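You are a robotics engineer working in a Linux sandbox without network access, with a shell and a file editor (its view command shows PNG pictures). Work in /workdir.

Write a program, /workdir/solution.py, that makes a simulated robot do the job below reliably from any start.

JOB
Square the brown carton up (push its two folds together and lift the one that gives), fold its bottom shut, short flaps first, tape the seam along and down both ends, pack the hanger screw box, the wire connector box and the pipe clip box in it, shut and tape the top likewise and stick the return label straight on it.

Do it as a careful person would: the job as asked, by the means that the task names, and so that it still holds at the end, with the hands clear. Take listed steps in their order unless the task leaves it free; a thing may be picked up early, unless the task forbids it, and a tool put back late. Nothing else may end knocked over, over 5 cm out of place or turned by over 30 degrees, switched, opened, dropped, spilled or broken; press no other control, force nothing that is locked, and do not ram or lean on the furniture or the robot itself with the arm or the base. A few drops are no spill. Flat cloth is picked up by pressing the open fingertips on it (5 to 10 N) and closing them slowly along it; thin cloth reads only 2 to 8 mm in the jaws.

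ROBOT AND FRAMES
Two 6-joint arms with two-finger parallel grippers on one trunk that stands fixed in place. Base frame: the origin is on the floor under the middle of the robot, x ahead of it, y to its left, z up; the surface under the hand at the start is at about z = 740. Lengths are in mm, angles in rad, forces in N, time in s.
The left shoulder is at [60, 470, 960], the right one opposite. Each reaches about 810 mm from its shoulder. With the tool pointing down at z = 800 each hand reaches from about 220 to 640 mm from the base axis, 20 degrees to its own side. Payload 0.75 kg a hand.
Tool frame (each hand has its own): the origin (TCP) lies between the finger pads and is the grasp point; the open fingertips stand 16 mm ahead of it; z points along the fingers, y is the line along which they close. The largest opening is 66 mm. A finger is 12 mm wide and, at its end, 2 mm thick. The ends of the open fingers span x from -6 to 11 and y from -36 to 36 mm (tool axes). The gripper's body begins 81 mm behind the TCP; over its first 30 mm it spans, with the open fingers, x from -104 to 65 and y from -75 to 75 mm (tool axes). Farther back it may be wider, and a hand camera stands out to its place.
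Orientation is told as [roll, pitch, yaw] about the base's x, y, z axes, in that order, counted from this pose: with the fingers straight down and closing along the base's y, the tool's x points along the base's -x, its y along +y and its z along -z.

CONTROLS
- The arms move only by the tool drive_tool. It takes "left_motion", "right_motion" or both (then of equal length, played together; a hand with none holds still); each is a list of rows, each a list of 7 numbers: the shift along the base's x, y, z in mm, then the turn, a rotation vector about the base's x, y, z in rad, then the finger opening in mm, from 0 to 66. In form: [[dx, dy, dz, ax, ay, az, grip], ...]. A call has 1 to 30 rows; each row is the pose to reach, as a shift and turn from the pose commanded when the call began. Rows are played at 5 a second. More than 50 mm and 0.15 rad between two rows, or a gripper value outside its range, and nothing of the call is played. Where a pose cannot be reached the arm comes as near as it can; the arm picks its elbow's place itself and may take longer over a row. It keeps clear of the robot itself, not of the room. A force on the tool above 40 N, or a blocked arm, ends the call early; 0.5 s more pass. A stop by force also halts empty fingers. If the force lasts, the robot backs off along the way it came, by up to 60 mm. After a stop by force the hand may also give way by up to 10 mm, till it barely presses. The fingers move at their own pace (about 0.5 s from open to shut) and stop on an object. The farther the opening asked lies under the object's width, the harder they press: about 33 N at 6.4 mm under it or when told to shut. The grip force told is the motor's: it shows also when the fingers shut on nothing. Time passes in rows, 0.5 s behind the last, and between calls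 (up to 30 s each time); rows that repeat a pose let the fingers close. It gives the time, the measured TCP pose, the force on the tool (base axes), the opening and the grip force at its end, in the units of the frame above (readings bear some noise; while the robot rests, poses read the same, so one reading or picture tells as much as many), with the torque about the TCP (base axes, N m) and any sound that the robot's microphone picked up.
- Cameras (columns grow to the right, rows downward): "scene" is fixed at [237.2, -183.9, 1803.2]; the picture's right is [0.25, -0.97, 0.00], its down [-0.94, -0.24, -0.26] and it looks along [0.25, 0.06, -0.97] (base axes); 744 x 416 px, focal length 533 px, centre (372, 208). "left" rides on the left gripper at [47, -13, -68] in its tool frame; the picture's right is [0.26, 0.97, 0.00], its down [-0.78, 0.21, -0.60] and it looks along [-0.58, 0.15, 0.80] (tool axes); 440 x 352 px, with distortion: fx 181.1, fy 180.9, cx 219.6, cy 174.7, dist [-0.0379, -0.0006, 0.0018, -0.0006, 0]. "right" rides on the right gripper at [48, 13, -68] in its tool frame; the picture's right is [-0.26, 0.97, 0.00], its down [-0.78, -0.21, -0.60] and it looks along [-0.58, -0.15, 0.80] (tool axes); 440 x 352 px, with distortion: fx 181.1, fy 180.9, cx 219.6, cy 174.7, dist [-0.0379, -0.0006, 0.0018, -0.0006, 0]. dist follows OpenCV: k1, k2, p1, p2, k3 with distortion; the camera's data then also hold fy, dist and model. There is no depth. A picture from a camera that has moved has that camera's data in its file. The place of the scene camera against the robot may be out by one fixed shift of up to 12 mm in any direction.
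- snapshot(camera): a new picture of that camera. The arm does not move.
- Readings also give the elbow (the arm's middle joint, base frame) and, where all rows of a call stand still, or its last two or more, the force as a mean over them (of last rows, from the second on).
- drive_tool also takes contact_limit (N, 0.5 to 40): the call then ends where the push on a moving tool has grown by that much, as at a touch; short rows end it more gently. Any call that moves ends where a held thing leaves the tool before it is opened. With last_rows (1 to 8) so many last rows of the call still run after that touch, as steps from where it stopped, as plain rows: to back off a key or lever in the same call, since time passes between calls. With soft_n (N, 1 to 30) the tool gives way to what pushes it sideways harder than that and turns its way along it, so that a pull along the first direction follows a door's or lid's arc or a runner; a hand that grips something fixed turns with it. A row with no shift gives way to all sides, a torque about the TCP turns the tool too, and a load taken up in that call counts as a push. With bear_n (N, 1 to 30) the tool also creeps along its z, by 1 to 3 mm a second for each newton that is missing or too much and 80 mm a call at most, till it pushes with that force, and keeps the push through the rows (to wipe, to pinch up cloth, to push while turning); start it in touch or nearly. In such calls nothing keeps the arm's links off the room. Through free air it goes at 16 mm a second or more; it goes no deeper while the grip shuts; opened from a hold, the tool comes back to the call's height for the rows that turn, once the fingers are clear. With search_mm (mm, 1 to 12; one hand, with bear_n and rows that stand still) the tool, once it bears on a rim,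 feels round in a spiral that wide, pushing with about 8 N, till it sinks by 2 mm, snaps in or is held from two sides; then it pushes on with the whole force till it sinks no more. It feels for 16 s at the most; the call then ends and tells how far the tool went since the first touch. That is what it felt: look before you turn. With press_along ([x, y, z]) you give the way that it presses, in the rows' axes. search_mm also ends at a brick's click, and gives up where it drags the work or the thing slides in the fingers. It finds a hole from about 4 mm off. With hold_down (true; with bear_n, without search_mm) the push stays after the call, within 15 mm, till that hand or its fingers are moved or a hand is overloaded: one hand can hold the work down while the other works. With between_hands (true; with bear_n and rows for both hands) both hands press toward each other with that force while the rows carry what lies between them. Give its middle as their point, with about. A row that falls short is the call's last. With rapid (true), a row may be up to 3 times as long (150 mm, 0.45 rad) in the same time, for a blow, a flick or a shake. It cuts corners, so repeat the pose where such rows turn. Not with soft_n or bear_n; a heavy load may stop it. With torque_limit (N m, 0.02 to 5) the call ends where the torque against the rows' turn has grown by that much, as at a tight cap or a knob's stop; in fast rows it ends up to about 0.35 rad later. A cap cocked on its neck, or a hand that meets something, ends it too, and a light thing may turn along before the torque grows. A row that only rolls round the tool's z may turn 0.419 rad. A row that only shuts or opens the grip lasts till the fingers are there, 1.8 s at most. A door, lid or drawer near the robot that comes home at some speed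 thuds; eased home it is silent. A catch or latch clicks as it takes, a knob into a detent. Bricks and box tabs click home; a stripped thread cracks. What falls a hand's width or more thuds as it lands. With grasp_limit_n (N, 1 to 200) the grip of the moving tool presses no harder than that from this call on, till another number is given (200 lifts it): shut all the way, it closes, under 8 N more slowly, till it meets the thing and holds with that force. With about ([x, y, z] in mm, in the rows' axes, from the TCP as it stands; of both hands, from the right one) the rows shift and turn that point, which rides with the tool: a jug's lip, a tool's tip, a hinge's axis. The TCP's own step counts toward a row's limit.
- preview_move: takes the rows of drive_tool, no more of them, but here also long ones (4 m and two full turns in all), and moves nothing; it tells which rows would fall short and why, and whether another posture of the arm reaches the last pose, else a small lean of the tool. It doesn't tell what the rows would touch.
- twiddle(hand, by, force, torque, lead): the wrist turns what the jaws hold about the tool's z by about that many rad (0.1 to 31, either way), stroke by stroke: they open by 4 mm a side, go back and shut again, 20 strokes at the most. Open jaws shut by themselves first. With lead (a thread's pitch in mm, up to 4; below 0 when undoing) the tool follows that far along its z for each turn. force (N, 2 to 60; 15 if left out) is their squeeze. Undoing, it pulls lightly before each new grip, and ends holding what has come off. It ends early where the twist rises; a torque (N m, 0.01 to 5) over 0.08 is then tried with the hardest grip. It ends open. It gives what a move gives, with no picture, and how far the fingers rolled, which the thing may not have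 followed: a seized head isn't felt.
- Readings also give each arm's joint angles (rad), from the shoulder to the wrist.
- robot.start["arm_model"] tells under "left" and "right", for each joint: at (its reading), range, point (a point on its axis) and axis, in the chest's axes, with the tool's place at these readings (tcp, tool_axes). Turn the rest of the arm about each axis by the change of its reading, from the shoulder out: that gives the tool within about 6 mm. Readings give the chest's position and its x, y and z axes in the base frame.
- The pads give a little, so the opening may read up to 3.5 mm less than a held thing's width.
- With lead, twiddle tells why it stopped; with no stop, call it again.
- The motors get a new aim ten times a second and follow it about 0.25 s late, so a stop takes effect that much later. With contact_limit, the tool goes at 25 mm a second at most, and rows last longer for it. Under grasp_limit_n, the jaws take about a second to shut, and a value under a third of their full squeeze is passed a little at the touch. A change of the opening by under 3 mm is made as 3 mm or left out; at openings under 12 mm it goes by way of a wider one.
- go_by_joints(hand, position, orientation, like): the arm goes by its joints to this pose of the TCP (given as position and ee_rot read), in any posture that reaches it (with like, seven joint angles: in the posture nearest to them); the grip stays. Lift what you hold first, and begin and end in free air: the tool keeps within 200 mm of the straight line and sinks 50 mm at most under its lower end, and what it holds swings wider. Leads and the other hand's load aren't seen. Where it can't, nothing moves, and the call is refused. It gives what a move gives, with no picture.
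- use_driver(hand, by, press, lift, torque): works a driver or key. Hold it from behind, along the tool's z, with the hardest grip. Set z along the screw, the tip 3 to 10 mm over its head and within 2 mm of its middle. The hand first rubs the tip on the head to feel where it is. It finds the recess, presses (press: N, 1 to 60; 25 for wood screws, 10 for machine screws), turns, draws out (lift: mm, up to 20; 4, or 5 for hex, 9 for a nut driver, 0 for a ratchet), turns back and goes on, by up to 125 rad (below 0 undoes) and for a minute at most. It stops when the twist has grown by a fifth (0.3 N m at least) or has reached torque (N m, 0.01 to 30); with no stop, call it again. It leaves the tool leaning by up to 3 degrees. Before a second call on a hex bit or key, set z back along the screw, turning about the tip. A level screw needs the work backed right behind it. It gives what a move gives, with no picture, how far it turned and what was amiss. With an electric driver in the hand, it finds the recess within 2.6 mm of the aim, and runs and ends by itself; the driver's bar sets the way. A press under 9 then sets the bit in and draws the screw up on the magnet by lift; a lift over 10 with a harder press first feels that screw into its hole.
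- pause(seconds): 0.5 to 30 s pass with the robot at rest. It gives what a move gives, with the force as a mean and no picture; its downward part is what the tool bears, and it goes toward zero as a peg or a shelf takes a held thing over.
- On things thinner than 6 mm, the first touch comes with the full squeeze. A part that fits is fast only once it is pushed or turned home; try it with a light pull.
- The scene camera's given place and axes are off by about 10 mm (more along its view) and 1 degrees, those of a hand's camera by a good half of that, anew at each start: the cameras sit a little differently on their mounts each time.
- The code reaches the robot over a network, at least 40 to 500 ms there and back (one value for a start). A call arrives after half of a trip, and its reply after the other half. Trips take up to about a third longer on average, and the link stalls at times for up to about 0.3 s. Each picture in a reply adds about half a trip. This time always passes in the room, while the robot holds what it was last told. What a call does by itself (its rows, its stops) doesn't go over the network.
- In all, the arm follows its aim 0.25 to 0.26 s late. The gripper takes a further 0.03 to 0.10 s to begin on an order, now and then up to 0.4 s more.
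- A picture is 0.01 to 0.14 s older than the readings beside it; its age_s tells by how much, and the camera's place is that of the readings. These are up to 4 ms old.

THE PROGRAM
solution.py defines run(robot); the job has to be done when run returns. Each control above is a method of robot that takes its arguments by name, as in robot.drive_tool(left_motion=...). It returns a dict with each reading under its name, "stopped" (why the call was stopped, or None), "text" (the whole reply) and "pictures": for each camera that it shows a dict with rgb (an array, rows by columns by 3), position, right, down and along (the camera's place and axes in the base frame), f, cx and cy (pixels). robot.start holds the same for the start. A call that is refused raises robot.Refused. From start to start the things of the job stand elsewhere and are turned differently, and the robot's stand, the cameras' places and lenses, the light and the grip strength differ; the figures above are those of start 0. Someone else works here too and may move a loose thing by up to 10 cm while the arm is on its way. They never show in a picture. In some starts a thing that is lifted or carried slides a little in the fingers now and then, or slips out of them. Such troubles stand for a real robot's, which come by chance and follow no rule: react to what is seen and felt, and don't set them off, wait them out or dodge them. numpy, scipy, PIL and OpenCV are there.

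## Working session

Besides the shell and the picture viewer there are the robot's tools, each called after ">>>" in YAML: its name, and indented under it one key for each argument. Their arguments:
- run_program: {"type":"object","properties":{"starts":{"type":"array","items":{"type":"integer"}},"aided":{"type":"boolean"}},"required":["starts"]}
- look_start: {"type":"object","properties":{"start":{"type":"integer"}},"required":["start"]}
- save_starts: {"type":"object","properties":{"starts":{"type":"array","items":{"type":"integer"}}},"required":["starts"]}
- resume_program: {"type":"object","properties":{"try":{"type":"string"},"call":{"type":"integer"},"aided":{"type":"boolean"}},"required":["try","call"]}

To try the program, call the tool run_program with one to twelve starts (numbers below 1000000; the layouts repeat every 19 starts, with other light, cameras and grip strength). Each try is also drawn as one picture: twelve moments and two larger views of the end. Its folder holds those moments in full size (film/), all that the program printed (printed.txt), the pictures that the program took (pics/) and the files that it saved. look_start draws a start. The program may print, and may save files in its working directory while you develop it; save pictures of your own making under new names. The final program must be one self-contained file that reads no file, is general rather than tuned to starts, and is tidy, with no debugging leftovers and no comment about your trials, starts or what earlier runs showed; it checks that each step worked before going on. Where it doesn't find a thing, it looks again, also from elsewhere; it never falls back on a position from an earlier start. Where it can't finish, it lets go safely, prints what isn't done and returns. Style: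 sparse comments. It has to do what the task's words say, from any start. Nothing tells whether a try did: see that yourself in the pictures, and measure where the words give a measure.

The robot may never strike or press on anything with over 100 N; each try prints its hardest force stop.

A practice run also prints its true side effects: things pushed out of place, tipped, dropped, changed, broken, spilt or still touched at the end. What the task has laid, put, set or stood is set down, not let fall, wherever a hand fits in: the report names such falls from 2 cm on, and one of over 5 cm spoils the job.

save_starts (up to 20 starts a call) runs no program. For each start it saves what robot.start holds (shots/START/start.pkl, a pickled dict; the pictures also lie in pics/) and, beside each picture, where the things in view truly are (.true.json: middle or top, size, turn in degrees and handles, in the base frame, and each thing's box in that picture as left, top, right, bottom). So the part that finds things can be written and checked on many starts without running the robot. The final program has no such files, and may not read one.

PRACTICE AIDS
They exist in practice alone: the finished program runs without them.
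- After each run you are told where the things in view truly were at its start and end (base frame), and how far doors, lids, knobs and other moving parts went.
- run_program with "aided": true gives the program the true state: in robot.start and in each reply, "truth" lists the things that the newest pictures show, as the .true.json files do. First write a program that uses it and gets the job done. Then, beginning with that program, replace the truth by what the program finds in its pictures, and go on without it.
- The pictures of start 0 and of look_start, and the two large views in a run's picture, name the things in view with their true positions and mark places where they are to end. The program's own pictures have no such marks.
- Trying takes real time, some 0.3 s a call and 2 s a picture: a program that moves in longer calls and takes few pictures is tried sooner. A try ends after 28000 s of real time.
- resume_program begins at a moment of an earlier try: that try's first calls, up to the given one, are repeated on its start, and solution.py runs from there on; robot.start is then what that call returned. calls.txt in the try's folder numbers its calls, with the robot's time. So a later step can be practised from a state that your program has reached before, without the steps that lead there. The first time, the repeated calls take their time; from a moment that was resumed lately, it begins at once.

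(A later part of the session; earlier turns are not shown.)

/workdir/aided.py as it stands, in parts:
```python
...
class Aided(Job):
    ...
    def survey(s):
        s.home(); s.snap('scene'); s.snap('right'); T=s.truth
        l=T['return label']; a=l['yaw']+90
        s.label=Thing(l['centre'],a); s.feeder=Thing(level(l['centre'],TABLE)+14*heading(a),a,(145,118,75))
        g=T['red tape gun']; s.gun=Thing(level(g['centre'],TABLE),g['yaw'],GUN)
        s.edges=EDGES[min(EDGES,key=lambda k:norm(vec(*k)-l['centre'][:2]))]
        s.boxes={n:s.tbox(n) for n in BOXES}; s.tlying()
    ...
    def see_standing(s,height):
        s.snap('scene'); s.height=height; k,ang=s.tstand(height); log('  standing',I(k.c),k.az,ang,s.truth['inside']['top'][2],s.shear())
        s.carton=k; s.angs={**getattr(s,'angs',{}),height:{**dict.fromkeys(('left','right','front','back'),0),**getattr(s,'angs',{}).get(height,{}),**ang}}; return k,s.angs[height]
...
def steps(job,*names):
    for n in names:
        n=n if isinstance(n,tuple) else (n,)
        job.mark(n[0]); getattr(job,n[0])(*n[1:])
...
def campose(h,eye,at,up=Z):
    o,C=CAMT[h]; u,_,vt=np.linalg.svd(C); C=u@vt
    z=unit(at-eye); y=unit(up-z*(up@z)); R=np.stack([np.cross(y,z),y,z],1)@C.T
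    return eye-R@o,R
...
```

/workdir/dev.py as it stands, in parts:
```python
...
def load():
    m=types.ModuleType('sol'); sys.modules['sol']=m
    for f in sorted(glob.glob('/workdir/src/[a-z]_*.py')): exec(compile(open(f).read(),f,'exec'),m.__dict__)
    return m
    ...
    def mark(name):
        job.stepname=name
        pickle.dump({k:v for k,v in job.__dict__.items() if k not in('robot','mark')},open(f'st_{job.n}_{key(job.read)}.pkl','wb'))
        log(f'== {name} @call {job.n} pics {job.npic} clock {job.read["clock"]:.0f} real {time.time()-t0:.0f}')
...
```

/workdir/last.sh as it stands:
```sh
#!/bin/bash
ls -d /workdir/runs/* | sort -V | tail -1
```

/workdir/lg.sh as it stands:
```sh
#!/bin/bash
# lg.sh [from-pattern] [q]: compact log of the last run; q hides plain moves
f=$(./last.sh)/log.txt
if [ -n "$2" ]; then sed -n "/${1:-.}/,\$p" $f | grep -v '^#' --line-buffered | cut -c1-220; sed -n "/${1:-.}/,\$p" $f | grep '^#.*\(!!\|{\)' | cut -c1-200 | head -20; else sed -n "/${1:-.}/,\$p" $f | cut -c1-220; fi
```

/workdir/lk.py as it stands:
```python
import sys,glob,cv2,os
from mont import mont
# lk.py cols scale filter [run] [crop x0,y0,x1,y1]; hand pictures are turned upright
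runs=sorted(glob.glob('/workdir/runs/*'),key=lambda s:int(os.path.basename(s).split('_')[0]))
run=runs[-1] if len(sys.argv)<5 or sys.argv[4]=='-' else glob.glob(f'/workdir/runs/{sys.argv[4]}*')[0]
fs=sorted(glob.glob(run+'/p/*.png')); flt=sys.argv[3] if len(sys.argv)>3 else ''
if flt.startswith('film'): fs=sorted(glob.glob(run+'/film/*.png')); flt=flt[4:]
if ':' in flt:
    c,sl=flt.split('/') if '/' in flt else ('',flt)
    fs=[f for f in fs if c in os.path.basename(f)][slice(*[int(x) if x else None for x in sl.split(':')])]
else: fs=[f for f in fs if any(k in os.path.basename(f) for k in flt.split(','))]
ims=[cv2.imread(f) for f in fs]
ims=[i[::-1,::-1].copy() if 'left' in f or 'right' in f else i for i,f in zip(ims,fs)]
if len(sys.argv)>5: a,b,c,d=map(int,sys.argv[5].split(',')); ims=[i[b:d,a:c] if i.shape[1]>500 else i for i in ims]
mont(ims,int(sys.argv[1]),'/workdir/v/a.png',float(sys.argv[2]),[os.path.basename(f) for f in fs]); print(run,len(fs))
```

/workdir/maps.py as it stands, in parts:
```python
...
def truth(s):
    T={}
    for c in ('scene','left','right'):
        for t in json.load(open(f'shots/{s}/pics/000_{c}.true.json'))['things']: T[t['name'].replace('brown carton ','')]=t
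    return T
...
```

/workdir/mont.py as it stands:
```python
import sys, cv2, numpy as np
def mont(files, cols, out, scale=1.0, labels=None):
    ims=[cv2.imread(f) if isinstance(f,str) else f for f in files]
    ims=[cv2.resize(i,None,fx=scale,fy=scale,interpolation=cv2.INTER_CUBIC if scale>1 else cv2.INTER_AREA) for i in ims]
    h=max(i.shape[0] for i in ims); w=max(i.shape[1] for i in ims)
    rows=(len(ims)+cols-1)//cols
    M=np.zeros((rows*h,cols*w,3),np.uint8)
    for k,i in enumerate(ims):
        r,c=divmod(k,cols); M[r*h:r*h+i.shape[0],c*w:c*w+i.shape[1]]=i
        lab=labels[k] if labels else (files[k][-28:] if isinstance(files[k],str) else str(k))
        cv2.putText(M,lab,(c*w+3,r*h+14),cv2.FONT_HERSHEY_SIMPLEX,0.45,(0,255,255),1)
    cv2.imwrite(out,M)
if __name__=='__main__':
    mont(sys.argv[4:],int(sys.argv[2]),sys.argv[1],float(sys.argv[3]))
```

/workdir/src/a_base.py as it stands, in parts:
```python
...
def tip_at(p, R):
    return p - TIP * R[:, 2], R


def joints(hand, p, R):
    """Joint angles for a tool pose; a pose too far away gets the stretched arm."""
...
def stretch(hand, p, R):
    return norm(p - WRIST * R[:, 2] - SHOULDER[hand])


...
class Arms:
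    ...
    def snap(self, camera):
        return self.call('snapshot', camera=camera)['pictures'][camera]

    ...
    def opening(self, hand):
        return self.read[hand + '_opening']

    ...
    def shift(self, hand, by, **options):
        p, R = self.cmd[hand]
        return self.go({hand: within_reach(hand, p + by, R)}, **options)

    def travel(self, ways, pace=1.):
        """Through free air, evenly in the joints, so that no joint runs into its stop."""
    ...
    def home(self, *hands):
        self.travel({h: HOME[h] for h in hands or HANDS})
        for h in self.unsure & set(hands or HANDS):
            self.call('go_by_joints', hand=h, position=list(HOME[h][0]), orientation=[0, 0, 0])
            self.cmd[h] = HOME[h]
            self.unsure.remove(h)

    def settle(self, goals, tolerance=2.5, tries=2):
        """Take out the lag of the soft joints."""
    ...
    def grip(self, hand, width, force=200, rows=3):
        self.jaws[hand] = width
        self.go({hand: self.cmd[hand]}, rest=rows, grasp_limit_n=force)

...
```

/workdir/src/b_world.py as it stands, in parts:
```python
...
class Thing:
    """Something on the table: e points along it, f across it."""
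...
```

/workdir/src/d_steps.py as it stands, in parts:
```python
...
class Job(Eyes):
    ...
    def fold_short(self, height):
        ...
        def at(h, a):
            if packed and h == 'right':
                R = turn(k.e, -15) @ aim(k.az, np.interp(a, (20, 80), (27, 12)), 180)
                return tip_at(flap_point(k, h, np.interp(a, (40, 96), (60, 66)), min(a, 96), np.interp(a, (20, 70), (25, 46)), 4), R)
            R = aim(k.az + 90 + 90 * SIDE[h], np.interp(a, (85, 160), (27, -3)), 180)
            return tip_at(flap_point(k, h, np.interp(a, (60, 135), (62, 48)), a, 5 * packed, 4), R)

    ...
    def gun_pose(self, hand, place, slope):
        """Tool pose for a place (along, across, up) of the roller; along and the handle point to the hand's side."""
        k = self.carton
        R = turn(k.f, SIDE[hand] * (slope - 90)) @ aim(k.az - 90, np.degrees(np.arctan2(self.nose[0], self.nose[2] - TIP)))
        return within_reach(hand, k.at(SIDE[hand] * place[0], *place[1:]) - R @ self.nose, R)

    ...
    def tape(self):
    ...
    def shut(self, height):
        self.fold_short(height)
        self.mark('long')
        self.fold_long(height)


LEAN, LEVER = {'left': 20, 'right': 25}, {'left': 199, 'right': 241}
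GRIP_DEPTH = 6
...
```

```bash
cd /workdir && ./lg.sh . | sed -n '1,/== tape/p' | cut -c1-120 | head -60;  ./lg.sh '== tape' q; python lk.py 4 0.8 scene/-12: - 150,20,560,340
```

```text
== long @call 437 pics 88 clock 694 real 0
  standing (415,-4,793) 98.0 {'left': 95.9, 'right': 97.6, 'back': -14.9, 'front': -1.1} 748.0 [92.1]
#439 L(291,10,979) lag(5,-5,9) F(-5,6,-0) g0
#440 L(294,6,956) lag(2,0,3) F(0,-1,4) g0
#441 L(296,5,923) lag(2,1,4) F(1,-1,3) g0
#442 L(314,11,918) lag(7,-1,7) F(-8,8,2) g0
#443 L(331,10,920) lag(15,3,8) F(-11,8,2) g0
#444 L(351,11,920) lag(18,5,9) F(-12,8,2) g0
  standing (421,-1,793) 96.0 {'left': 95.8, 'right': 97.6, 'back': -14.9, 'front': 22.3} 748.0 [92.1]
#446 L(374,11,918) lag(18,8,-0) F(-16,12,11) g0
  standing (435,-3,793) 90.0 {'left': 95.8, 'right': 97.6, 'back': -14.9, 'front': 25.8} 748.0 [92.1]
#448 L(381,3,910) lag(32,19,-4) F(-19,12,14) g0
  standing (443,-6,793) 86.6 {'left': 95.7, 'right': 97.6, 'back': -14.9, 'front': 27.1} 748.0 [92.1]
#450 L(388,-4,903) lag(45,29,-2) F(-22,10,13) g0
  standing (453,-10,793) 83.7 {'left': 95.7, 'right': 97.6, 'back': -14.9, 'front': 27.8} 748.0 [92.1]
#452 L(395,-6,904) lag(59,34,-1) F(1,0,3) g0 !!stopped in row 4 (left hand): the force on the tool passed its limit a
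  standing (459,-14,793) 82.0 {'left': 95.7, 'right': 97.2, 'back': -14.9, 'front': 28.7} 748.0 [92.0]
#454 L(398,-10,903) lag(17,6,1) F(-19,15,1) g0
  standing (460,-17,793) 82.5 {'left': 95.7, 'right': 97.1, 'back': -14.9, 'front': 31.2} 748.0 [92.0]
#456 L(402,-18,904) lag(31,17,-1) F(-24,17,5) g0
  standing (462,-24,793) 83.1 {'left': 95.7, 'right': 97.2, 'back': -14.9, 'front': 33.7} 748.0 [92.0]
#458 L(415,-20,903) lag(35,21,-5) F(-22,14,8) g0
Traceback (most recent call last):
  File "/workdir/dev.py", line 55, in run
    try: S.main(job)
         ~~~~~~^^^^^
  File "cfg", line 4, in main
  File "/workdir/src/d_steps.py", line 326, in fold_long
    self.swing_flap('front', angles['front'], 15)
    ~~~~~~~~~~~~~~~^^^^^^^^^^^^^^^^^^^^^^^^^^^^^^
  File "/workdir/src/d_steps.py", line 309, in swing_flap
    raise Failed(f'the {flap} flap would not fold')
sol.Failed: the front flap would not fold

== end @call 458 pics 96 clock 717 real 59
/workdir/runs/093_start5 8
```

View /workdir/v/a.png

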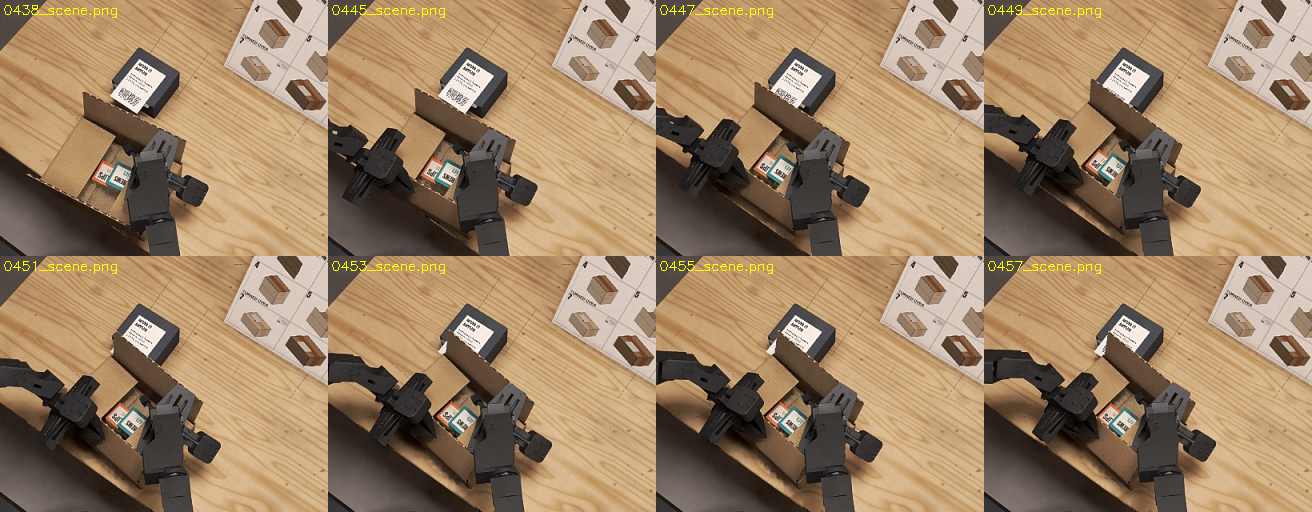

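```bash
cd /workdir && sed -i 's/R = turn(k.e, -15) @ aim(k.az, np.interp(a, (20, 80), (27, 12)), 180)/R = turn(k.e, 6) @ aim(k.az, np.interp(a, (20, 80), (27, 14)), 180)/; s/min(a, 96), np.interp(a, (20, 70), (25, 46)), 4), R)/min(a, 96), 18, 4), R)/' src/d_steps.py && cat > cfg.py <<'E'
exec(open('/workdir/aided.py').read())
def main(job):
    job.angs[ON_BOTTOM]=job.angs[795]
    job.unsure=set(HANDS); job.home(); job.see_standing(ON_BOTTOM); assert job.truth['hanger screw box']['centre'][2]>790
    job.mark('shut'); job.shut(ON_BOTTOM); job.mark('tape'); assert min(job.angs[ON_BOTTOM][n] for n in ('front','back'))>80
    job.watch=0; job.tape()
E
```

```text
(no output)
```

>>> resume_program:
  try: "089_start5"
  call: 403
  aided: true

```text
start 5: the program ran to its end; ended at 929 s after 171 calls; force stops 0; side effects: none; picture: runs/094_start5/film.png
truly, at the start (base frame, mm): hanger screw box middle [398.0, 162.0, 760.0], turned 84.0 degrees; brown carton inside top [475.0, -165.0, 828.0], turned -90.0 degrees; wire connector box middle [503.0, 227.0, 760.0], turned -74.0 degrees; pipe clip box middle [512.0, 92.0, 758.0], turned 139.0 degrees; return label middle [620.0, 80.0, 815.0], turned -90.0 degrees; brown carton left bottom flap middle [430.0, -130.0, 749.0], turned to 0.0 degrees (shut 90.0, open 0.0); brown carton front bottom flap middle [426.0, -165.0, 742.0], turned to 0.0 degrees (shut 90.0, open 0.0); brown carton left wall middle [520.0, -130.0, 749.0], turned to 2.0 degrees (shut 90.0, open 0.0); brown carton back bottom flap middle [426.0, -335.0, 752.0], turned to 0.0 degrees (shut 90.0, open 0.0); brown carton back wall middle [520.0, -335.0, 752.0], turned to 178.0 degrees (shut 90.0, open 0.0); brown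 carton left top flap middle [610.0, -130.0, 749.0], turned to 0.0 degrees (shut 90.0, open 0.0); brown carton front top flap middle [614.0, -165.0, 742.0], turned to 0.0 degrees (shut 90.0, open 0.0); label feeder middle [646.0, 80.0, 777.0], turned -90.0 degrees; brown carton back top flap middle [614.0, -335.0, 752.0], turned to 0.0 degrees (shut 90.0, open 0.0)
truly, at the end (base frame, mm): brown carton middle [511.0, -112.0, 792.0], turned -83.0 degrees; return label middle [620.0, 80.0, 815.0], turned -90.0 degrees; brown carton right top flap middle [436.0, -197.0, 839.0], turned to 90.0 degrees (shut 90.0, open 0.0); brown carton right wall middle [440.0, -240.0, 792.0], turned to 92.1 degrees (shut 90.0, open 0.0); brown carton back top flap middle [381.0, -122.0, 843.0], turned to 90.3 degrees (shut 90.0, open 0.0); red tape gun middle [561.0, -590.0, 769.0], turned 10.0 degrees
truly, parts that move: brown carton left bottom flap turns from 90 (shut) to 0 (open) degrees: 0 at the start, 0 to 89.9 on the way, 89.7 at the end; brown carton front bottom flap turns from 90 (shut) to 0 (open) degrees: 0 at the start, 0 to 90.1 on the way, 90 at the end; brown carton left wall turns from 90 (shut) to 0 (open) degrees: 2 at the start, 2 to 92.1 on the way, 92.1 at the end; brown carton back bottom flap turns from 90 (shut) to 0 (open) degrees: 0 at the start, 0 to 90.1 on the way, 90 at the end; brown carton back wall turns from 90 (shut) to 0 (open) degrees: 178 at the start, 87.9 to 178 on the way, 87.9 at the end; brown carton left top flap turns from 90 (shut) to 0 (open) degrees: 0 at the start, 0 to 162.1 on the way, 97 at the end; brown carton front top flap turns from 90 (shut) to 0 (open) degrees: 0 at the start, -16.5 to 90.3 on the way, 90.3 at the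 end; brown carton back top flap turns from 90 (shut) to 0 (open) degrees: 0 at the start, -1.1 to 90.4 on the way, 90.3 at the end
```

```bash
cd /workdir && ./lg.sh '== long' | sed -n '1,/== tape/p' | cut -c1-120 | head -60;  ./lg.sh '== tape' q; python lk.py 4 0.8 scene/-16: - 150,20,560,340
```

```text
== long @call 437 pics 88 clock 694 real 74
  standing (413,-5,793) 99.0 {'left': 97.1, 'right': 97.6, 'back': -16.4, 'front': -1.1} 748.0 [92.1]
#439 L(289,8,979) lag(5,-5,10) F(-5,8,0) g0
#440 L(292,2,956) lag(2,1,3) F(1,-1,4) g0
#441 L(295,2,923) lag(2,1,4) F(1,-1,4) g0
#442 L(313,8,919) lag(7,-1,6) F(-9,9,4) g0
#443 L(326,7,919) lag(17,4,9) F(-12,8,2) g0
#444 L(346,8,921) lag(21,6,9) F(-13,8,2) g0
  standing (415,-5,793) 98.0 {'left': 97.1, 'right': 97.6, 'back': -16.3, 'front': 24.2} 748.0 [92.1]
#446 L(366,9,910) lag(22,10,6) F(-13,7,4) g0
  standing (415,-5,793) 98.0 {'left': 97.1, 'right': 97.6, 'back': -16.2, 'front': 41.1} 748.0 [92.1]
#448 L(390,16,899) lag(12,4,3) F(-8,6,6) g0
  standing (415,-5,793) 98.0 {'left': 97.1, 'right': 97.6, 'back': -16.3, 'front': 63.5} 748.0 [92.1]
  swung 66.6 43.1 63.5
#450 L(394,60,867) lag(7,14,-8) F(6,-11,8) g0
#451 L(394,60,867) lag(7,14,-8) F(0,-4,14) g0 bear13
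   first (415,-5,793) 98.0 {'left': 97.1, 'right': 97.6, 'back': -16.3, 'front': 90.4} 748.0 [92.1]
#453 R(447,-73,866) lag(-3,17,43) F(0,1,-7) g0
  standing (415,-5,793) 98.0 {'left': 97.1, 'right': 94.2, 'back': -15.8, 'front': 90.4} 748.0 [92.1]
#455 R(379,-28,898) lag(-9,17,35) F(11,13,-2) g36
#456 R(380,-26,890) lag(-10,16,21) F(3,4,3) g36
#457 R(368,-12,875) lag(-9,17,21) F(-2,-2,4) g36
#458 R(371,-7,862) lag(-12,13,35) F(1,-1,17) g35 bear14
#459 R(371,-7,862) lag(-12,13,0) F(-0,-1,18) g35 bear14
#460 L(394,94,964) lag(-3,-14,32) F(1,-2,-6) g0
#461 L(551,109,958) lag(-2,-15,24) F(-12,6,-0) g0
#462 L(555,108,935) lag(-5,-14,18) F(2,-0,4) g0
#463 L(550,94,917) lag(-5,-14,19) F(2,-1,4) g0
#464 L(532,93,917) lag(-10,-17,24) F(14,-7,3) g0
#465 L(507,93,916) lag(-10,-20,32) F(16,-8,-1) g0
#466 L(490,94,925) lag(-16,-24,28) F(15,-6,-2) g0
#467 L(470,93,926) lag(-20,-27,27) F(16,-7,-1) g0
  standing (415,-4,793) 98.0 {'left': 97.1, 'right': 91.1, 'back': 27.3, 'front': 90.4} 748.0 [92.1]
#469 L(449,90,913) lag(-19,-27,25) F(14,-6,-1) g0
  standing (415,-4,793) 98.0 {'left': 97.1, 'right': 91.1, 'back': 43.2, 'front': 90.4} 748.0 [92.1]
#471 L(438,89,904) lag(-22,-27,20) F(12,-4,1) g0
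  standing (415,-4,793) 98.0 {'left': 97.1, 'right': 91.1, 'back': 55.0, 'front': 90.4} 748.0 [92.1]
  swung 46.8 47.9 55.0
#473 L(417,78,866) lag(-12,-17,10) F(4,-2,6) g0
#474 L(417,76,866) lag(-12,-16,11) F(-1,5,14) g0 bear13
   last (415,-4,793) 98.0 {'left': 97.1, 'right': 91.0, 'back': 90.3, 'front': 90.4} 748.0 [92.1]
  standing (415,-4,793) 98.0 {'left': 97.1, 'right': 91.0, 'back': 90.3, 'front': 90.4} 748.0 [92.1]
#477 L(402,80,867) lag(-9,-7,13) F(9,-3,1) g66
#478 L(402,78,866) lag(-8,-6,13) F(2,4,10) g66 bear10
#479 R(376,-68,934) lag(4,2,28) F(9,10,-3) g36
#480 R(291,-469,1076) lag(-1,-1,14) F(8,0,3) g36
   straddled (415,-4,793) 98.0 {'left': 97.0, 'right': 90.0, 'back': 88.5, 'front': 90.3} 748.0 [92.1]
[72.2  1.  62. ]
== tape @call 482 pics 100 clock 756 real 220
== tape @call 482 pics 100 clock 756 real 220
   held (415,-4,793) 98.0 {'left': 97.0, 'right': 90.0, 'back': 88.5, 'front': 90.3} 748.0 [92.1]
  standing (415,-4,793) 98.0 {'left': 97.0, 'right': 90.0, 'back': 88.5, 'front': 90.3} 748.0 [92.1]
== strip1 @call 493 pics 102 clock 776 real 270
off [-5.7  0.7 17.3] [126.9 -31.  227.5]
== pass1 @call 510 pics 104 clock 805 real 344
== strip2 @call 526 pics 105 clock 836 real 397
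  standing (410,0,793) 99.2 {'left': 97.0, 'right': 90.0, 'back': 90.2, 'front': 90.3} 748.0 [92.1]
off [-0.2 19.9 23.6] [108.7  31.  181.4]
== pass2 @call 550 pics 109 clock 872 real 483
== back @call 568 pics 110 clock 903 real 540
== end @call 579 pics 110 clock 929 real 580
#500 R(438,-223,959) lag(-0,-0,1) F(2,-0,5) g22 {'heard': 'rip'}
#502 R(444,-284,945) lag(2,-1,3) F(-4,2,3) g22 {'heard': 'rip'}
#503 R(454,-351,927) lag(4,-2,5) F(-7,2,4) g22 {'heard': 'rip, rip'}
#504 R(461,-397,901) lag(5,-2,9) F(-7,4,1) g22 {'heard': 'rip'}
#506 R(462,-386,897) lag(-1,10,8) F(4,-6,-5) g22 {'heard': 'rip'}
#509 R(429,-208,1063) lag(-1,10,16) F(-9,-8,-9) g23 {'heard': 'snap, rip, snap'}
#540 L(379,172,955) lag(13,7,6) F(1,-0,6) g22 {'heard': 'rip'}
#542 L(369,231,939) lag(12,9,10) F(6,-4,-3) g23 {'heard': 'rip'}
#543 L(356,299,926) lag(14,8,9) F(2,-3,4) g22 {'heard': 'rip'}
#544 L(347,346,905) lag(15,6,13) F(0,-1,2) g22 {'heard': 'rip'}
#545 L(351,338,901) lag(13,-2,14) F(-4,7,5) g23 {'heard': 'rip'}
#549 L(352,230,974) lag(28,-57,79) F(1,2,-3) g22 {'left hand out of reach, approached as far as the arm can': "row 12 (row 12: the arm can't take that pose from this posture; short by 14.0 mm and 0.0
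#550 L(352,229,975) lag(9,55,190) F(1,1,-4) g22 {'left hand out of reach, approached as far as the arm can': "row 1 (row 1: the arm can't take that pose from this posture; short by 19.0 mm and 0.052
#552 L(274,-97,1128) lag(-4,3,2) F(-6,11,-6) g22 R(270,-276,1189) lag(-0,0,17) F(-0,-1,-7) g66 {'heard': 'snap'}
/workdir/runs/094_start5 16
```

View /workdir/v/a.png

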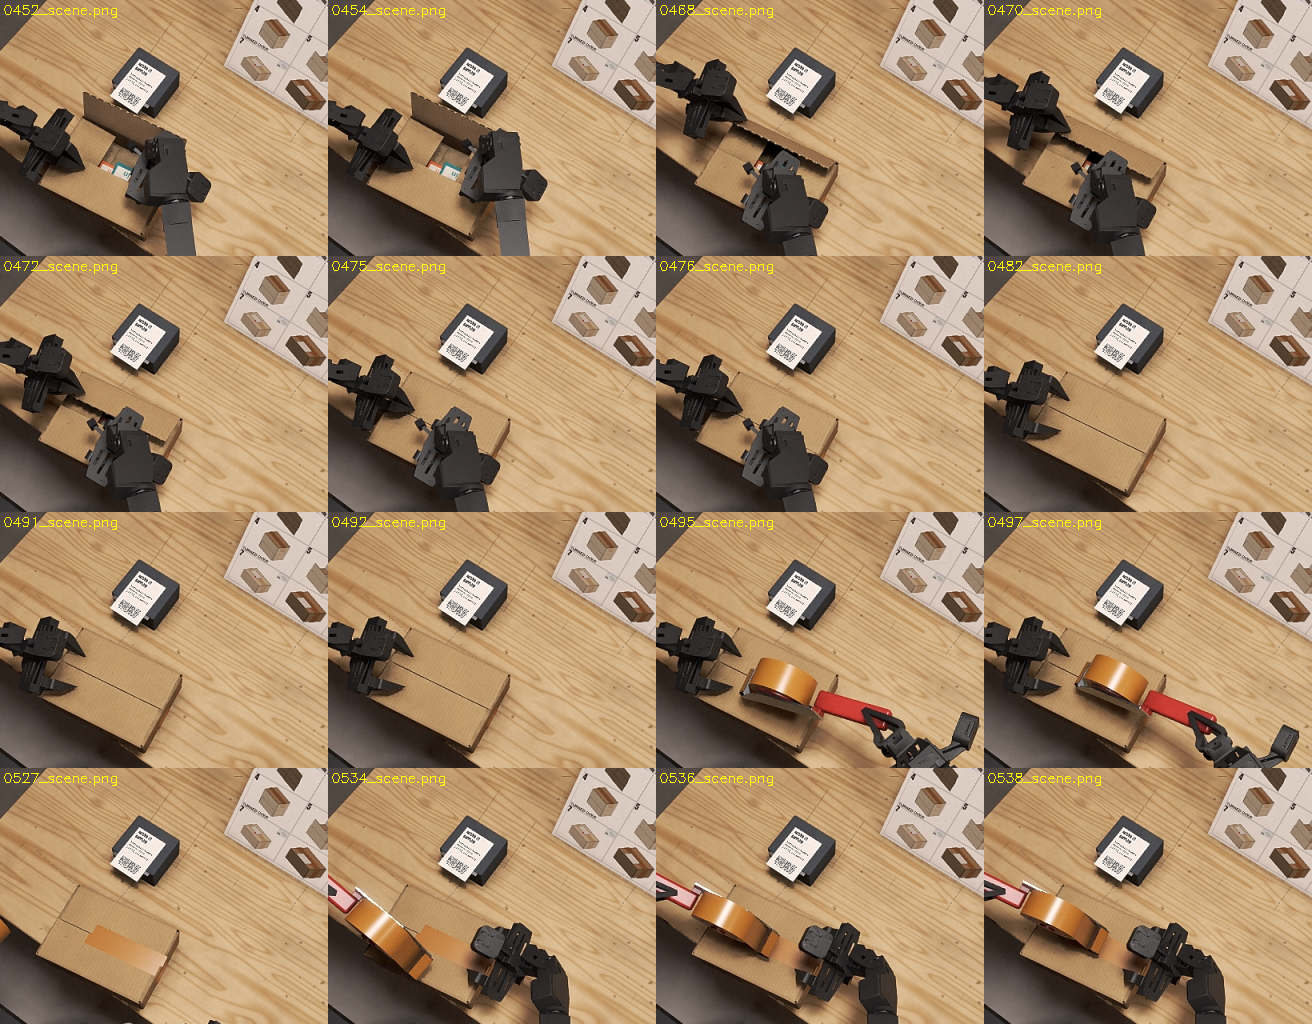

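```bash
cd /workdir && ./lg.sh '#538' | head -16 | cut -c1-330; cat > t1.py <<'E'
import dev,numpy as np
S=dev.load(); globals().update(S.__dict__)
class J(Job):
    def __init__(s): pass
j=J()
for hand,nose in (('left',vec(108.7,31,181.4)),('left',vec(68,31,203)),('right',vec(127,-31,227.5))):
  for z,c,az in ((793,(410,0),99),(793,(395,0),90),(875,(395,-60),90)):
    j.carton=Thing((*c,z),az); j.nose=nose; print(hand,nose,z,c,az)
    for al,up,sl in (-12,150,18),(152,40,9),(114,10,8),(108,20,30),(96,40,60),(190,70,65),(245,140,70):
        p,R=j.gun_pose(hand,(al,0,up),sl); print('   ',al,up,sl,p.round(),np.round(joints(hand,p,R),2).tolist(),round(stretch(hand,p,R)))
E
python t1.py | head -40
```

```text
left [108.7  31.  181.4] 793 (410, 0) 99
    -12 150 18 [ 373.  176. 1038.] [-0.71, -0.21, 2.41, -2.88, 0.38, 1.53] 270
    152 40 9 [346. 350. 897.] [0.17, 0.34, 2.81, -2.15, 1.45, 1.67] 158
    114 10 8 [351. 314. 863.] [-0.07, 0.56, 2.76, -2.39, 1.58, 1.77] 174
    108 20 30 [358. 271. 945.] [-0.41, -0.2, 2.68, -2.5, 0.55, 1.46] 195
    96 40 60 [ 374.  171. 1031.] [-0.88, -0.14, 2.02, 0.48, 0.6, -1.5] 372
    190 70 65 [ 362.  247. 1068.] [-0.75, -0.35, 2.07, 0.32, 0.77, -1.19] 360
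    245 140 70 [ 356.  283. 1142.] [-0.69, -0.41, 1.85, 0.25, 1.08, -1.0] 411
left [108.7  31.  181.4] 793 (395, 0) 90
    -12 150 18 [ 386.  179. 1038.] [-0.55, -0.16, 2.36, -2.24, 0.52, 1.03] 285
    152 40 9 [386. 356. 897.] [0.23, 0.37, 2.58, -1.9, 1.38, 1.48] 225
    114 10 8 [386. 319. 863.] [0.07, 0.54, 2.56, -2.09, 1.44, 1.62] 229
    108 20 30 [386. 275. 945.] [-0.23, -0.08, 2.55, -2.03, 0.71, 1.22] 233
    96 40 60 [ 386.  175. 1031.] [-0.77, -0.14, 2.02, 0.17, 0.52, -1.05] 372
    190 70 65 [ 386.  251. 1068.] [-0.6, -0.31, 2.03, 0.03, 0.71, -0.75] 369
    245 140 70 [ 386.  288. 1142.] [-0.52, -0.35, 1.8, 0.03, 1.03, -0.64] 421
left [108.7  31.  181.4] 875 (395, -60) 90
    -12 150 18 [ 386.  119. 1120.] [-0.73, -0.18, 2.07, -1.79, 0.24, 0.46] 358
    152 40 9 [386. 296. 979.] [-0.04, -0.0, 2.59, -2.06, 1.14, 1.17] 221
    114 10 8 [386. 259. 945.] [-0.21, 0.16, 2.59, -2.29, 1.19, 1.36] 221
    108 20 30 [ 386.  215. 1027.] [-0.47, -0.24, 2.36, -1.73, 0.41, 0.68] 286
    96 40 60 [ 386.  115. 1113.] [-0.9, -0.04, 1.63, 0.23, 0.82, -1.15] 458
    190 70 65 [ 386.  191. 1150.] [-0.77, -0.19, 1.64, 0.15, 0.99, -0.94] 454
    245 140 70 [ 386.  228. 1224.] [-0.71, -0.17, 1.35, 0.14, 1.31, -0.8] 508
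left [ 68.  31. 203.] 793 (410, 0) 99
    -12 150 18 [ 376.  179. 1039.] [-0.52, -0.18, 2.35, -2.01, 0.56, 0.78] 288
    152 40 9 [349. 353. 897.] [0.28, 0.34, 2.66, -1.77, 1.39, 1.48] 203
    114 10 8 [354. 317. 863.] [0.1, 0.52, 2.63, -1.98, 1.44, 1.63] 211
    108 20 30 [361. 274. 947.] [-0.22, -0.15, 2.57, -1.81, 0.71, 0.95] 228
    96 40 60 [ 377.  173. 1034.] [-0.74, -0.11, 1.91, -0.04, 0.72, -0.97] 397
    190 70 65 [ 365.  248. 1070.] [-0.6, -0.28, 1.94, -0.07, 0.94, -0.81] 391
    245 140 70 [ 359.  285. 1145.] [-0.54, -0.32, 1.69, -0.03, 1.28, -0.76] 444
left [ 68.  31. 203.] 793 (395, 0) 90
    -12 150 18 [ 390.  182. 1039.] [-0.4, -0.08, 2.25, -1.75, 0.78, 0.66] 315
    152 40 9 [390. 359. 897.] [0.28, 0.41, 2.4, -1.6, 1.41, 1.3] 274
    114 10 8 [390. 322. 863.] [0.14, 0.55, 2.4, -1.75, 1.4, 1.43] 273
    108 20 30 [390. 278. 947.] [-0.11, -0.0, 2.4, -1.56, 0.88, 0.88] 275
    96 40 60 [ 390.  176. 1034.] [-0.65, -0.08, 1.87, -0.24, 0.76, -0.62] 405
    190 70 65 [ 390.  252. 1070.] [-0.49, -0.21, 1.86, -0.23, 0.98, -0.48] 407
    245 140 70 [ 390.  289. 1145.] [-0.42, -0.23, 1.61, -0.16, 1.29, -0.47] 461
```

```bash
cd /workdir && python - <<'E'
import cv2
im=cv2.imread('runs/094_start5/film.png'); print(im.shape)
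h=im.shape[0]; cv2.imwrite('v/a.png',im[int(h*.55):])
E
python - <<'E'
import json
for t in json.load(open('/workdir/shots/5/pics/000_scene.true.json')) if 0 else []: print(t)
import glob
print(glob.glob('/workdir/shots/5/*'),glob.glob('/workdir/shots/5/*/*'))
E
```

```text
(1000, 1280, 3)
['/workdir/shots/5/start.pkl', '/workdir/shots/5/pics'] ['/workdir/shots/5/pics/000_scene.png', '/workdir/shots/5/pics/000_left.json', '/workdir/shots/5/pics/000_left.png', '/workdir/shots/5/pics/000_scene.json', '/workdir/shots/5/pics/000_scene.true.json', '/workdir/shots/5/pics/000_right.true.json', '/workdir/shots/5/pics/000_right.png', '/workdir/shots/5/pics/000_left.true.json', '/workdir/shots/5/pics/000_right.json']
```

View /workdir/v/a.png

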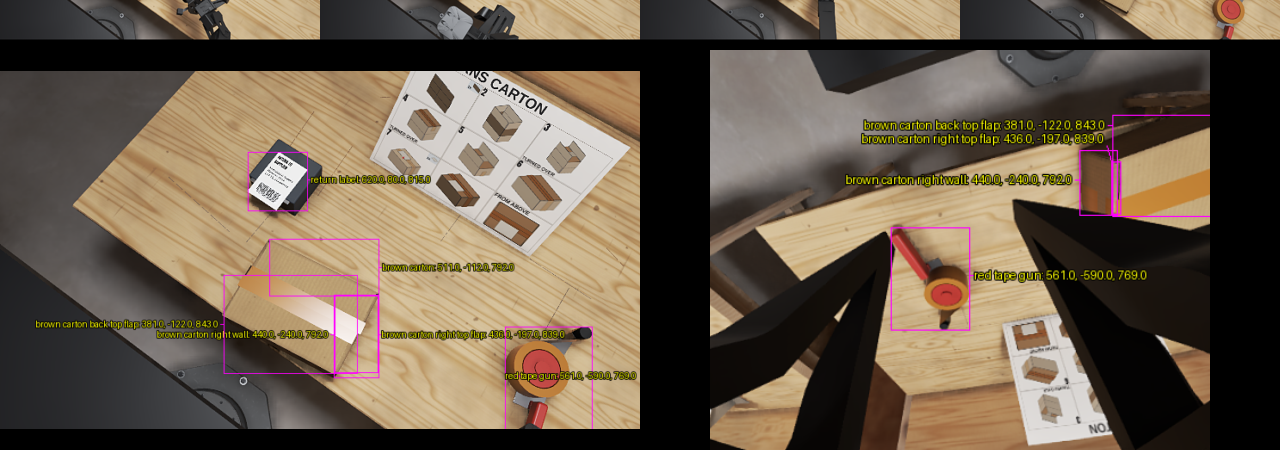

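```bash
cd /workdir && cat > cfg.py <<'E'
exec(open('/workdir/aided.py').read())
def main(job):
    job.survey(); L=job.label; log(L.c,L.az)
    job.travel({'right':campose('right',vec(700,-330,930),vec(800,-400,740),X)}); job.snap('right'); job.home('right')
    for eye,at in ((L.at(-170,0,25),L.at(-40,0,0)),(L.at(-100,-110,-10),L.at(-45,0,-5))):
        job.travel({'left':campose('left',eye,at)}); job.snap('left')
    job.home('left')
E
```

```text
(no output)
```

>>> run_program:
  starts: [1]
  aided: true

```text
start 1: the program ran to its end; ended at 27 s after 11 calls; force stops 0; side effects: none; picture: runs/095_start1/film.png
truly, at the start (base frame, mm): hanger screw box middle [340.0, 88.0, 760.0], turned 122.0 degrees; brown carton inside top [413.0, -145.0, 828.0], turned -105.0 degrees; wire connector box middle [513.0, 234.0, 760.0], turned -6.0 degrees; pipe clip box middle [499.0, 110.0, 758.0], turned -128.0 degrees; return label middle [615.0, 89.0, 815.0], turned -76.0 degrees; brown carton front bottom flap middle [365.0, -132.0, 742.0], turned to 0.0 degrees (shut 90.0, open 0.0); brown carton left bottom flap middle [378.0, -99.0, 749.0], turned to 0.0 degrees (shut 90.0, open 0.0); brown carton back bottom flap middle [322.0, -296.0, 752.0], turned to 0.0 degrees (shut 90.0, open 0.0); brown carton left wall middle [465.0, -122.0, 749.0], turned to 2.0 degrees (shut 90.0, open 0.0); brown carton back wall middle [413.0, -320.0, 752.0], turned to 178.0 degrees (shut 90.0, open 0.0); label feeder middle [640.0, 95.0, 777.0], turned -76.0 degrees; brown carton left top flap middle [552.0, -145.0, 749.0], turned to 0.0 degrees (shut 90.0, open 0.0); brown carton front top flap middle [547.0, -180.0, 742.0], turned to 0.0 degrees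 (shut 90.0, open 0.0); brown carton back top flap middle [504.0, -344.0, 752.0], turned to 0.0 degrees (shut 90.0, open 0.0)
truly, at the end (base frame, mm): hanger screw box middle [340.0, 88.0, 760.0], turned 122.0 degrees; brown carton inside top [413.0, -145.0, 828.0], turned -105.0 degrees; wire connector box middle [513.0, 234.0, 760.0], turned -6.0 degrees; pipe clip box middle [474.0, 31.0, 758.0], turned -151.0 degrees; return label middle [615.0, 89.0, 815.0], turned -76.0 degrees; brown carton back bottom flap middle [322.0, -296.0, 752.0], turned to 0.0 degrees (shut 90.0, open 0.0); brown carton back wall middle [413.0, -320.0, 752.0], turned to 178.0 degrees (shut 90.0, open 0.0); brown carton back top flap middle [504.0, -344.0, 752.0], turned to 0.0 degrees (shut 90.0, open 0.0); red tape gun middle [547.0, -562.0, 769.0], turned 0.0 degrees
truly, parts that move: brown carton front bottom flap turns from 90 (shut) to 0 (open) degrees: 0 at the start, 0 to 0 on the way, 0 at the end; brown carton left bottom flap turns from 90 (shut) to 0 (open) degrees: 0 at the start, 0 to 0 on the way, 0 at the end; brown carton back bottom flap turns from 90 (shut) to 0 (open) degrees: 0 at the start, 0 to 0 on the way, 0 at the end; brown carton left wall turns from 90 (shut) to 0 (open) degrees: 2 at the start, 2 to 2 on the way, 2 at the end; brown carton back wall turns from 90 (shut) to 0 (open) degrees: 178 at the start, 178 to 178 on the way, 178 at the end; brown carton left top flap turns from 90 (shut) to 0 (open) degrees: 0 at the start, 0 to 0 on the way, 0 at the end; brown carton front top flap turns from 90 (shut) to 0 (open) degrees: 0 at the start, 0 to 0 on the way, 0 at the end; brown carton back top flap turns from 90 (shut) to 0 (open) degrees: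 0 at the start, 0 to 0 on the way, 0 at the end
```

```bash
cd /workdir && ./lg.sh | cut -c1-200; python lk.py 2 1.4 -4:
```

```text
#1 L(291,466,1098) lag(-1,4,-8) F(6,-0,4) g66 R(291,-470,1091) lag(-1,-0,-1) F(8,-0,4) g66
  lying (456,-157,744) 75.0 [2.0]
[615.  89. 815.] 14.0
#4 R(594,-391,857) lag(2,-1,2) F(-23,-6,-2) g66
#6 R(293,-470,1096) lag(-3,-0,-6) F(6,1,5) g66
#7 L(526,72,818) lag(3,-4,5) F(-8,10,3) g66
#9 L(516,80,798) lag(30,29,9) F(4,-11,-5) g65
#11 L(292,468,1094) lag(-2,2,-4) F(7,0,4) g66
== end @call 11 pics 5 clock 27 real 27
/workdir/runs/095_start1 4
```

View /workdir/v/a.png

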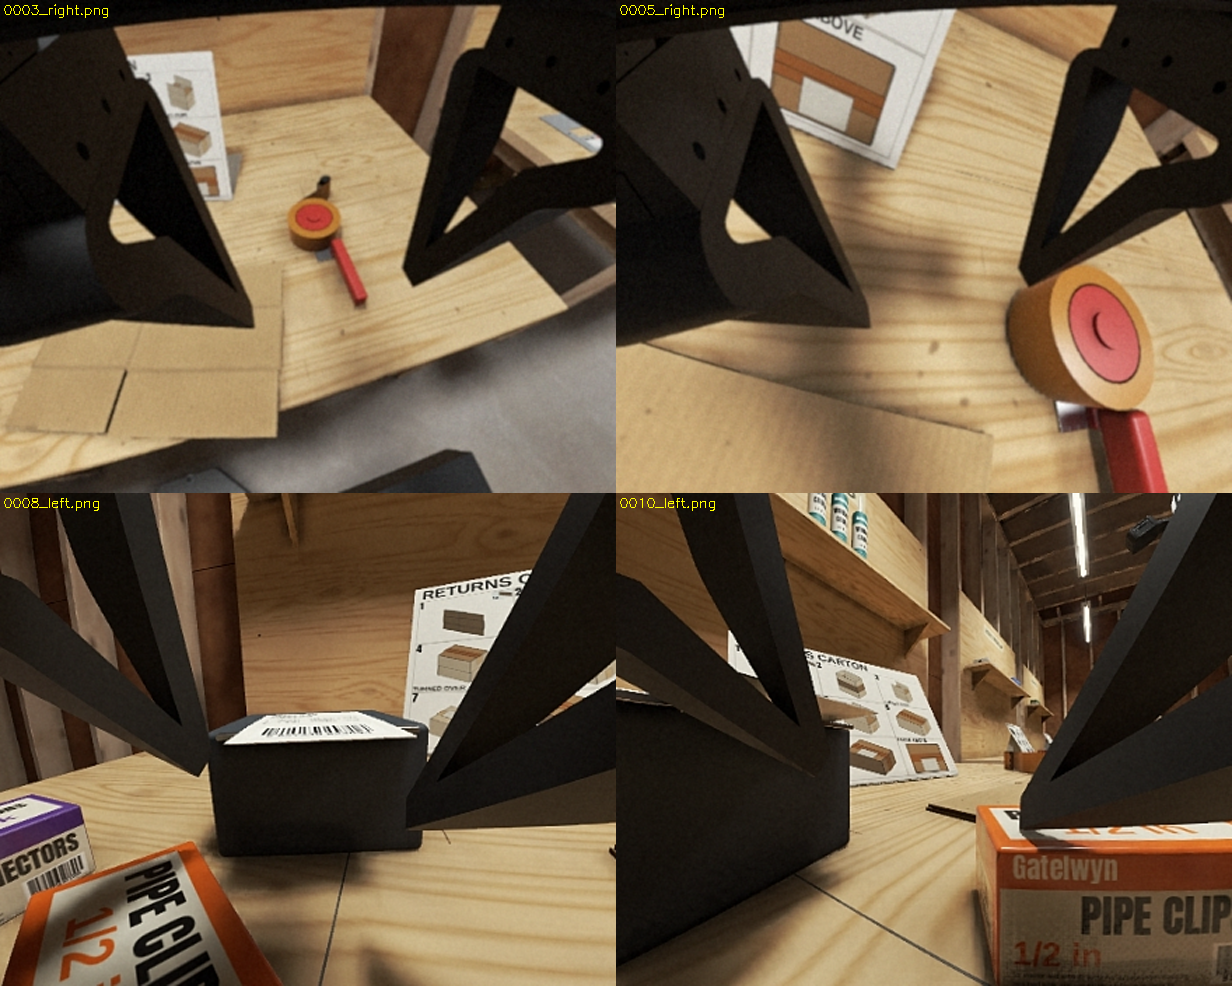

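```bash
cd /workdir && python - <<'E'
s=open('src/d_steps.py').read()
s=s.replace("LEAN, LEVER = {'left': 20, 'right': 25}","LEAN, LEVER = {'left': 11, 'right': 25}")
open('src/d_steps.py','w').write(s)
E
cat > cfg.py <<'E'
exec(open('/workdir/aided.py').read())
def lab(job,tag,cam='right'):
    job.snap(cam); t=job.truth['return label']; log('  ',tag,'return label' in job.seen,{k:v for k,v in t.items() if k not in('box','name')},'tip',I(job.tip('left')),job.opening('left'),job.sounds); job.sounds.clear()
def main(job):
    job.survey(); steps(job,'clear_table'); job.mark('label'); L=job.label
    R=min((aim(L.az,74,r) for r in (90,-90)),key=lambda R:abs(joints('left',*tip_at(L.at(-42),R))[5])); log(R.round(2).tolist(),np.round(joints('left',*tip_at(L.at(-42),R)),2).tolist())
    job.jaws['left']=30
    job.travel({'left':[tip_at(L.at(-90,0,120),R),tip_at(L.at(-80,0,10),R)],'right':campose('right',L.at(-70,230,70),L.at(-60,0,30))})
    job.settle({'left':tip_at(L.at(-75),R)},2,3); lab(job,'before'); job.snap('left')
    job.shift('left',L.at(-39)-job.tip('left'),step=8); job.settle({'left':tip_at(L.at(-39),R)},2,2); lab(job,'in'); job.snap('left')
    job.grip('left',0); lab(job,'shut')
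    job.shift('left',-40*L.e+20*Z,step=8); lab(job,'drawn')
    job.shift('left',-40*L.e+60*Z,step=8); lab(job,'up'); job.snap('left'); job.snap('scene')
E
```

```text
(no output)
```

>>> run_program:
  starts: [1]
  aided: true

```text
start 1: the program ran to its end; ended at 75 s after 50 calls; force stops 0; side effects: rt label is still touched; picture: runs/096_start1/film.png
truly, at the start (base frame, mm): hanger screw box middle [340.0, 88.0, 760.0], turned 122.0 degrees; brown carton inside top [413.0, -145.0, 828.0], turned -105.0 degrees; wire connector box middle [513.0, 234.0, 760.0], turned -6.0 degrees; pipe clip box middle [499.0, 110.0, 758.0], turned -128.0 degrees; return label middle [615.0, 89.0, 815.0], turned -76.0 degrees; brown carton front bottom flap middle [365.0, -132.0, 742.0], turned to 0.0 degrees (shut 90.0, open 0.0); brown carton left bottom flap middle [378.0, -99.0, 749.0], turned to 0.0 degrees (shut 90.0, open 0.0); brown carton back bottom flap middle [322.0, -296.0, 752.0], turned to 0.0 degrees (shut 90.0, open 0.0); brown carton left wall middle [465.0, -122.0, 749.0], turned to 2.0 degrees (shut 90.0, open 0.0); brown carton back wall middle [413.0, -320.0, 752.0], turned to 178.0 degrees (shut 90.0, open 0.0); label feeder middle [640.0, 95.0, 777.0], turned -76.0 degrees; brown carton left top flap middle [552.0, -145.0, 749.0], turned to 0.0 degrees (shut 90.0, open 0.0); brown carton front top flap middle [547.0, -180.0, 742.0], turned to 0.0 degrees (shut 90.0, open 0.0); brown carton back top flap middle [504.0, -344.0, 752.0], turned to 0.0 degrees (shut 90.0, open 0.0)
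truly, at the end (base frame, mm): hanger screw box middle [378.0, 266.0, 760.0], turned 179.0 degrees; brown carton inside top [413.0, -145.0, 828.0], turned -105.0 degrees; wire connector box middle [513.0, 234.0, 760.0], turned -6.0 degrees; pipe clip box middle [467.0, 338.0, 758.0], turned 0.0 degrees; return label middle [535.0, 68.0, 867.0], turned -76.0 degrees; brown carton left top flap middle [552.0, -145.0, 749.0], turned to 0.0 degrees (shut 90.0, open 0.0); brown carton front top flap middle [547.0, -180.0, 742.0], turned to 0.0 degrees (shut 90.0, open 0.0); brown carton left wall middle [465.0, -122.0, 749.0], turned to 2.0 degrees (shut 90.0, open 0.0); label feeder middle [640.0, 95.0, 777.0], turned -76.0 degrees; brown carton left bottom flap middle [378.0, -99.0, 749.0], turned to 0.0 degrees (shut 90.0, open 0.0); brown carton front bottom flap middle [365.0, -132.0, 742.0], turned to 0.0 degrees (shut 90.0, open 0.0); brown carton back top flap middle [504.0, -344.0, 752.0], turned to 0.0 degrees (shut 90.0, open 0.0); brown carton back wall middle [413.0, -320.0, 752.0], turned to 178.0 degrees (shut 90.0, open 0.0); leaflet middle [882.0, -212.0, 873.0], turned -104.0 degrees; brown carton back bottom flap middle [322.0, -296.0, 752.0], turned to 0.0 degrees (shut 90.0, open 0.0)
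truly, parts that move: brown carton front bottom flap turns from 90 (shut) to 0 (open) degrees: 0 at the start, 0 to 0 on the way, 0 at the end; brown carton left bottom flap turns from 90 (shut) to 0 (open) degrees: 0 at the start, 0 to 0 on the way, 0 at the end; brown carton back bottom flap turns from 90 (shut) to 0 (open) degrees: 0 at the start, 0 to 0 on the way, 0 at the end; brown carton left wall turns from 90 (shut) to 0 (open) degrees: 2 at the start, 2 to 2 on the way, 2 at the end; brown carton back wall turns from 90 (shut) to 0 (open) degrees: 178 at the start, 178 to 178 on the way, 178 at the end; brown carton left top flap turns from 90 (shut) to 0 (open) degrees: 0 at the start, 0 to 0 on the way, 0 at the end; brown carton front top flap turns from 90 (shut) to 0 (open) degrees: 0 at the start, 0 to 0 on the way, 0 at the end; brown carton back top flap turns from 90 (shut) to 0 (open) degrees: 0 at the start, 0 to 0 on the way, 0 at the end
```

```bash
cd /workdir && ./lg.sh . q | head -8; ./lg.sh '== label' | cut -c1-230; python lk.py 3 1 -9: - 100,0,600,352
```

```text
  lying (456,-157,744) 75.0 [2.0]
== clear_table @call 3 pics 2 clock 3 real 4
== label @call 35 pics 4 clock 58 real 63
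[[-0.24, 0.27, 0.93], [0.97, 0.07, 0.23], [-0.0, 0.96, -0.28]] [-0.95, 1.09, 1.08, 1.54, 1.11, -0.54]
   before True {'centre': [615.0, 89.0, 815.0], 'size': [76.0, 114.0, 0.0], 'yaw': -76.0, 'tilt': 0, 'foot_top_z': [814.0, 816.0]} tip (541,69,815) 30.0 []
   in True {'centre': [615.0, 89.0, 815.0], 'size': [76.0, 114.0, 0.0], 'yaw': -76.0, 'tilt': 0, 'foot_top_z': [814.0, 816.0]} tip (578,80,816) 30.0 []
   shut True {'centre': [616.0, 89.0, 820.0], 'size': [76.0, 114.0, 0.0], 'yaw': -76.0, 'tilt': 0, 'foot_top_z': [815.0, 825.0]} tip (579,80,817) 0.0 []
   drawn True {'centre': [578.0, 81.0, 823.0], 'size': [76.0, 114.0, 0.0], 'yaw': -76.0, 'tilt': 7, 'foot_top_z': [815.0, 832.0]} tip (541,72,823) 0.0 []
== label @call 35 pics 4 clock 58 real 63
[[-0.24, 0.27, 0.93], [0.97, 0.07, 0.23], [-0.0, 0.96, -0.28]] [-0.95, 1.09, 1.08, 1.54, 1.11, -0.54]
#36 L(520,69,826) lag(3,-3,3) F(-7,11,5) g30 R(566,-78,864) lag(2,-0,6) F(-20,-10,1) g66
#37 L(526,66,819) lag(4,-2,3) F(-7,12,5) g30
   before True {'centre': [615.0, 89.0, 815.0], 'size': [76.0, 114.0, 0.0], 'yaw': -76.0, 'tilt': 0, 'foot_top_z': [814.0, 816.0]} tip (541,69,815) 30.0 []
#40 L(563,77,820) lag(3,-3,3) F(-9,10,5) g30
   in True {'centre': [615.0, 89.0, 815.0], 'size': [76.0, 114.0, 0.0], 'yaw': -76.0, 'tilt': 0, 'foot_top_z': [814.0, 816.0]} tip (578,80,816) 30.0 []
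#43 L(564,76,822) lag(2,-2,1) F(-1,-2,3) g0
   shut True {'centre': [616.0, 89.0, 820.0], 'size': [76.0, 114.0, 0.0], 'yaw': -76.0, 'tilt': 0, 'foot_top_z': [815.0, 825.0]} tip (579,80,817) 0.0 []
#45 L(526,69,827) lag(2,-4,15) F(9,-13,-9) g0
   drawn True {'centre': [578.0, 81.0, 823.0], 'size': [76.0, 114.0, 0.0], 'yaw': -76.0, 'tilt': 7, 'foot_top_z': [815.0, 832.0]} tip (541,72,823) 0.0 []
#47 L(488,56,889) lag(0,-1,14) F(8,-13,-8) g0
   up True {'centre': [535.0, 68.0, 867.0], 'size': [76.0, 114.0, 0.0], 'yaw': -76.0, 'tilt': 31, 'foot_top_z': [840.0, 893.0]} tip (503,60,885) 0.0 []
== end @call 50 pics 13 clock 74 real 86
/workdir/runs/096_start1 9
```

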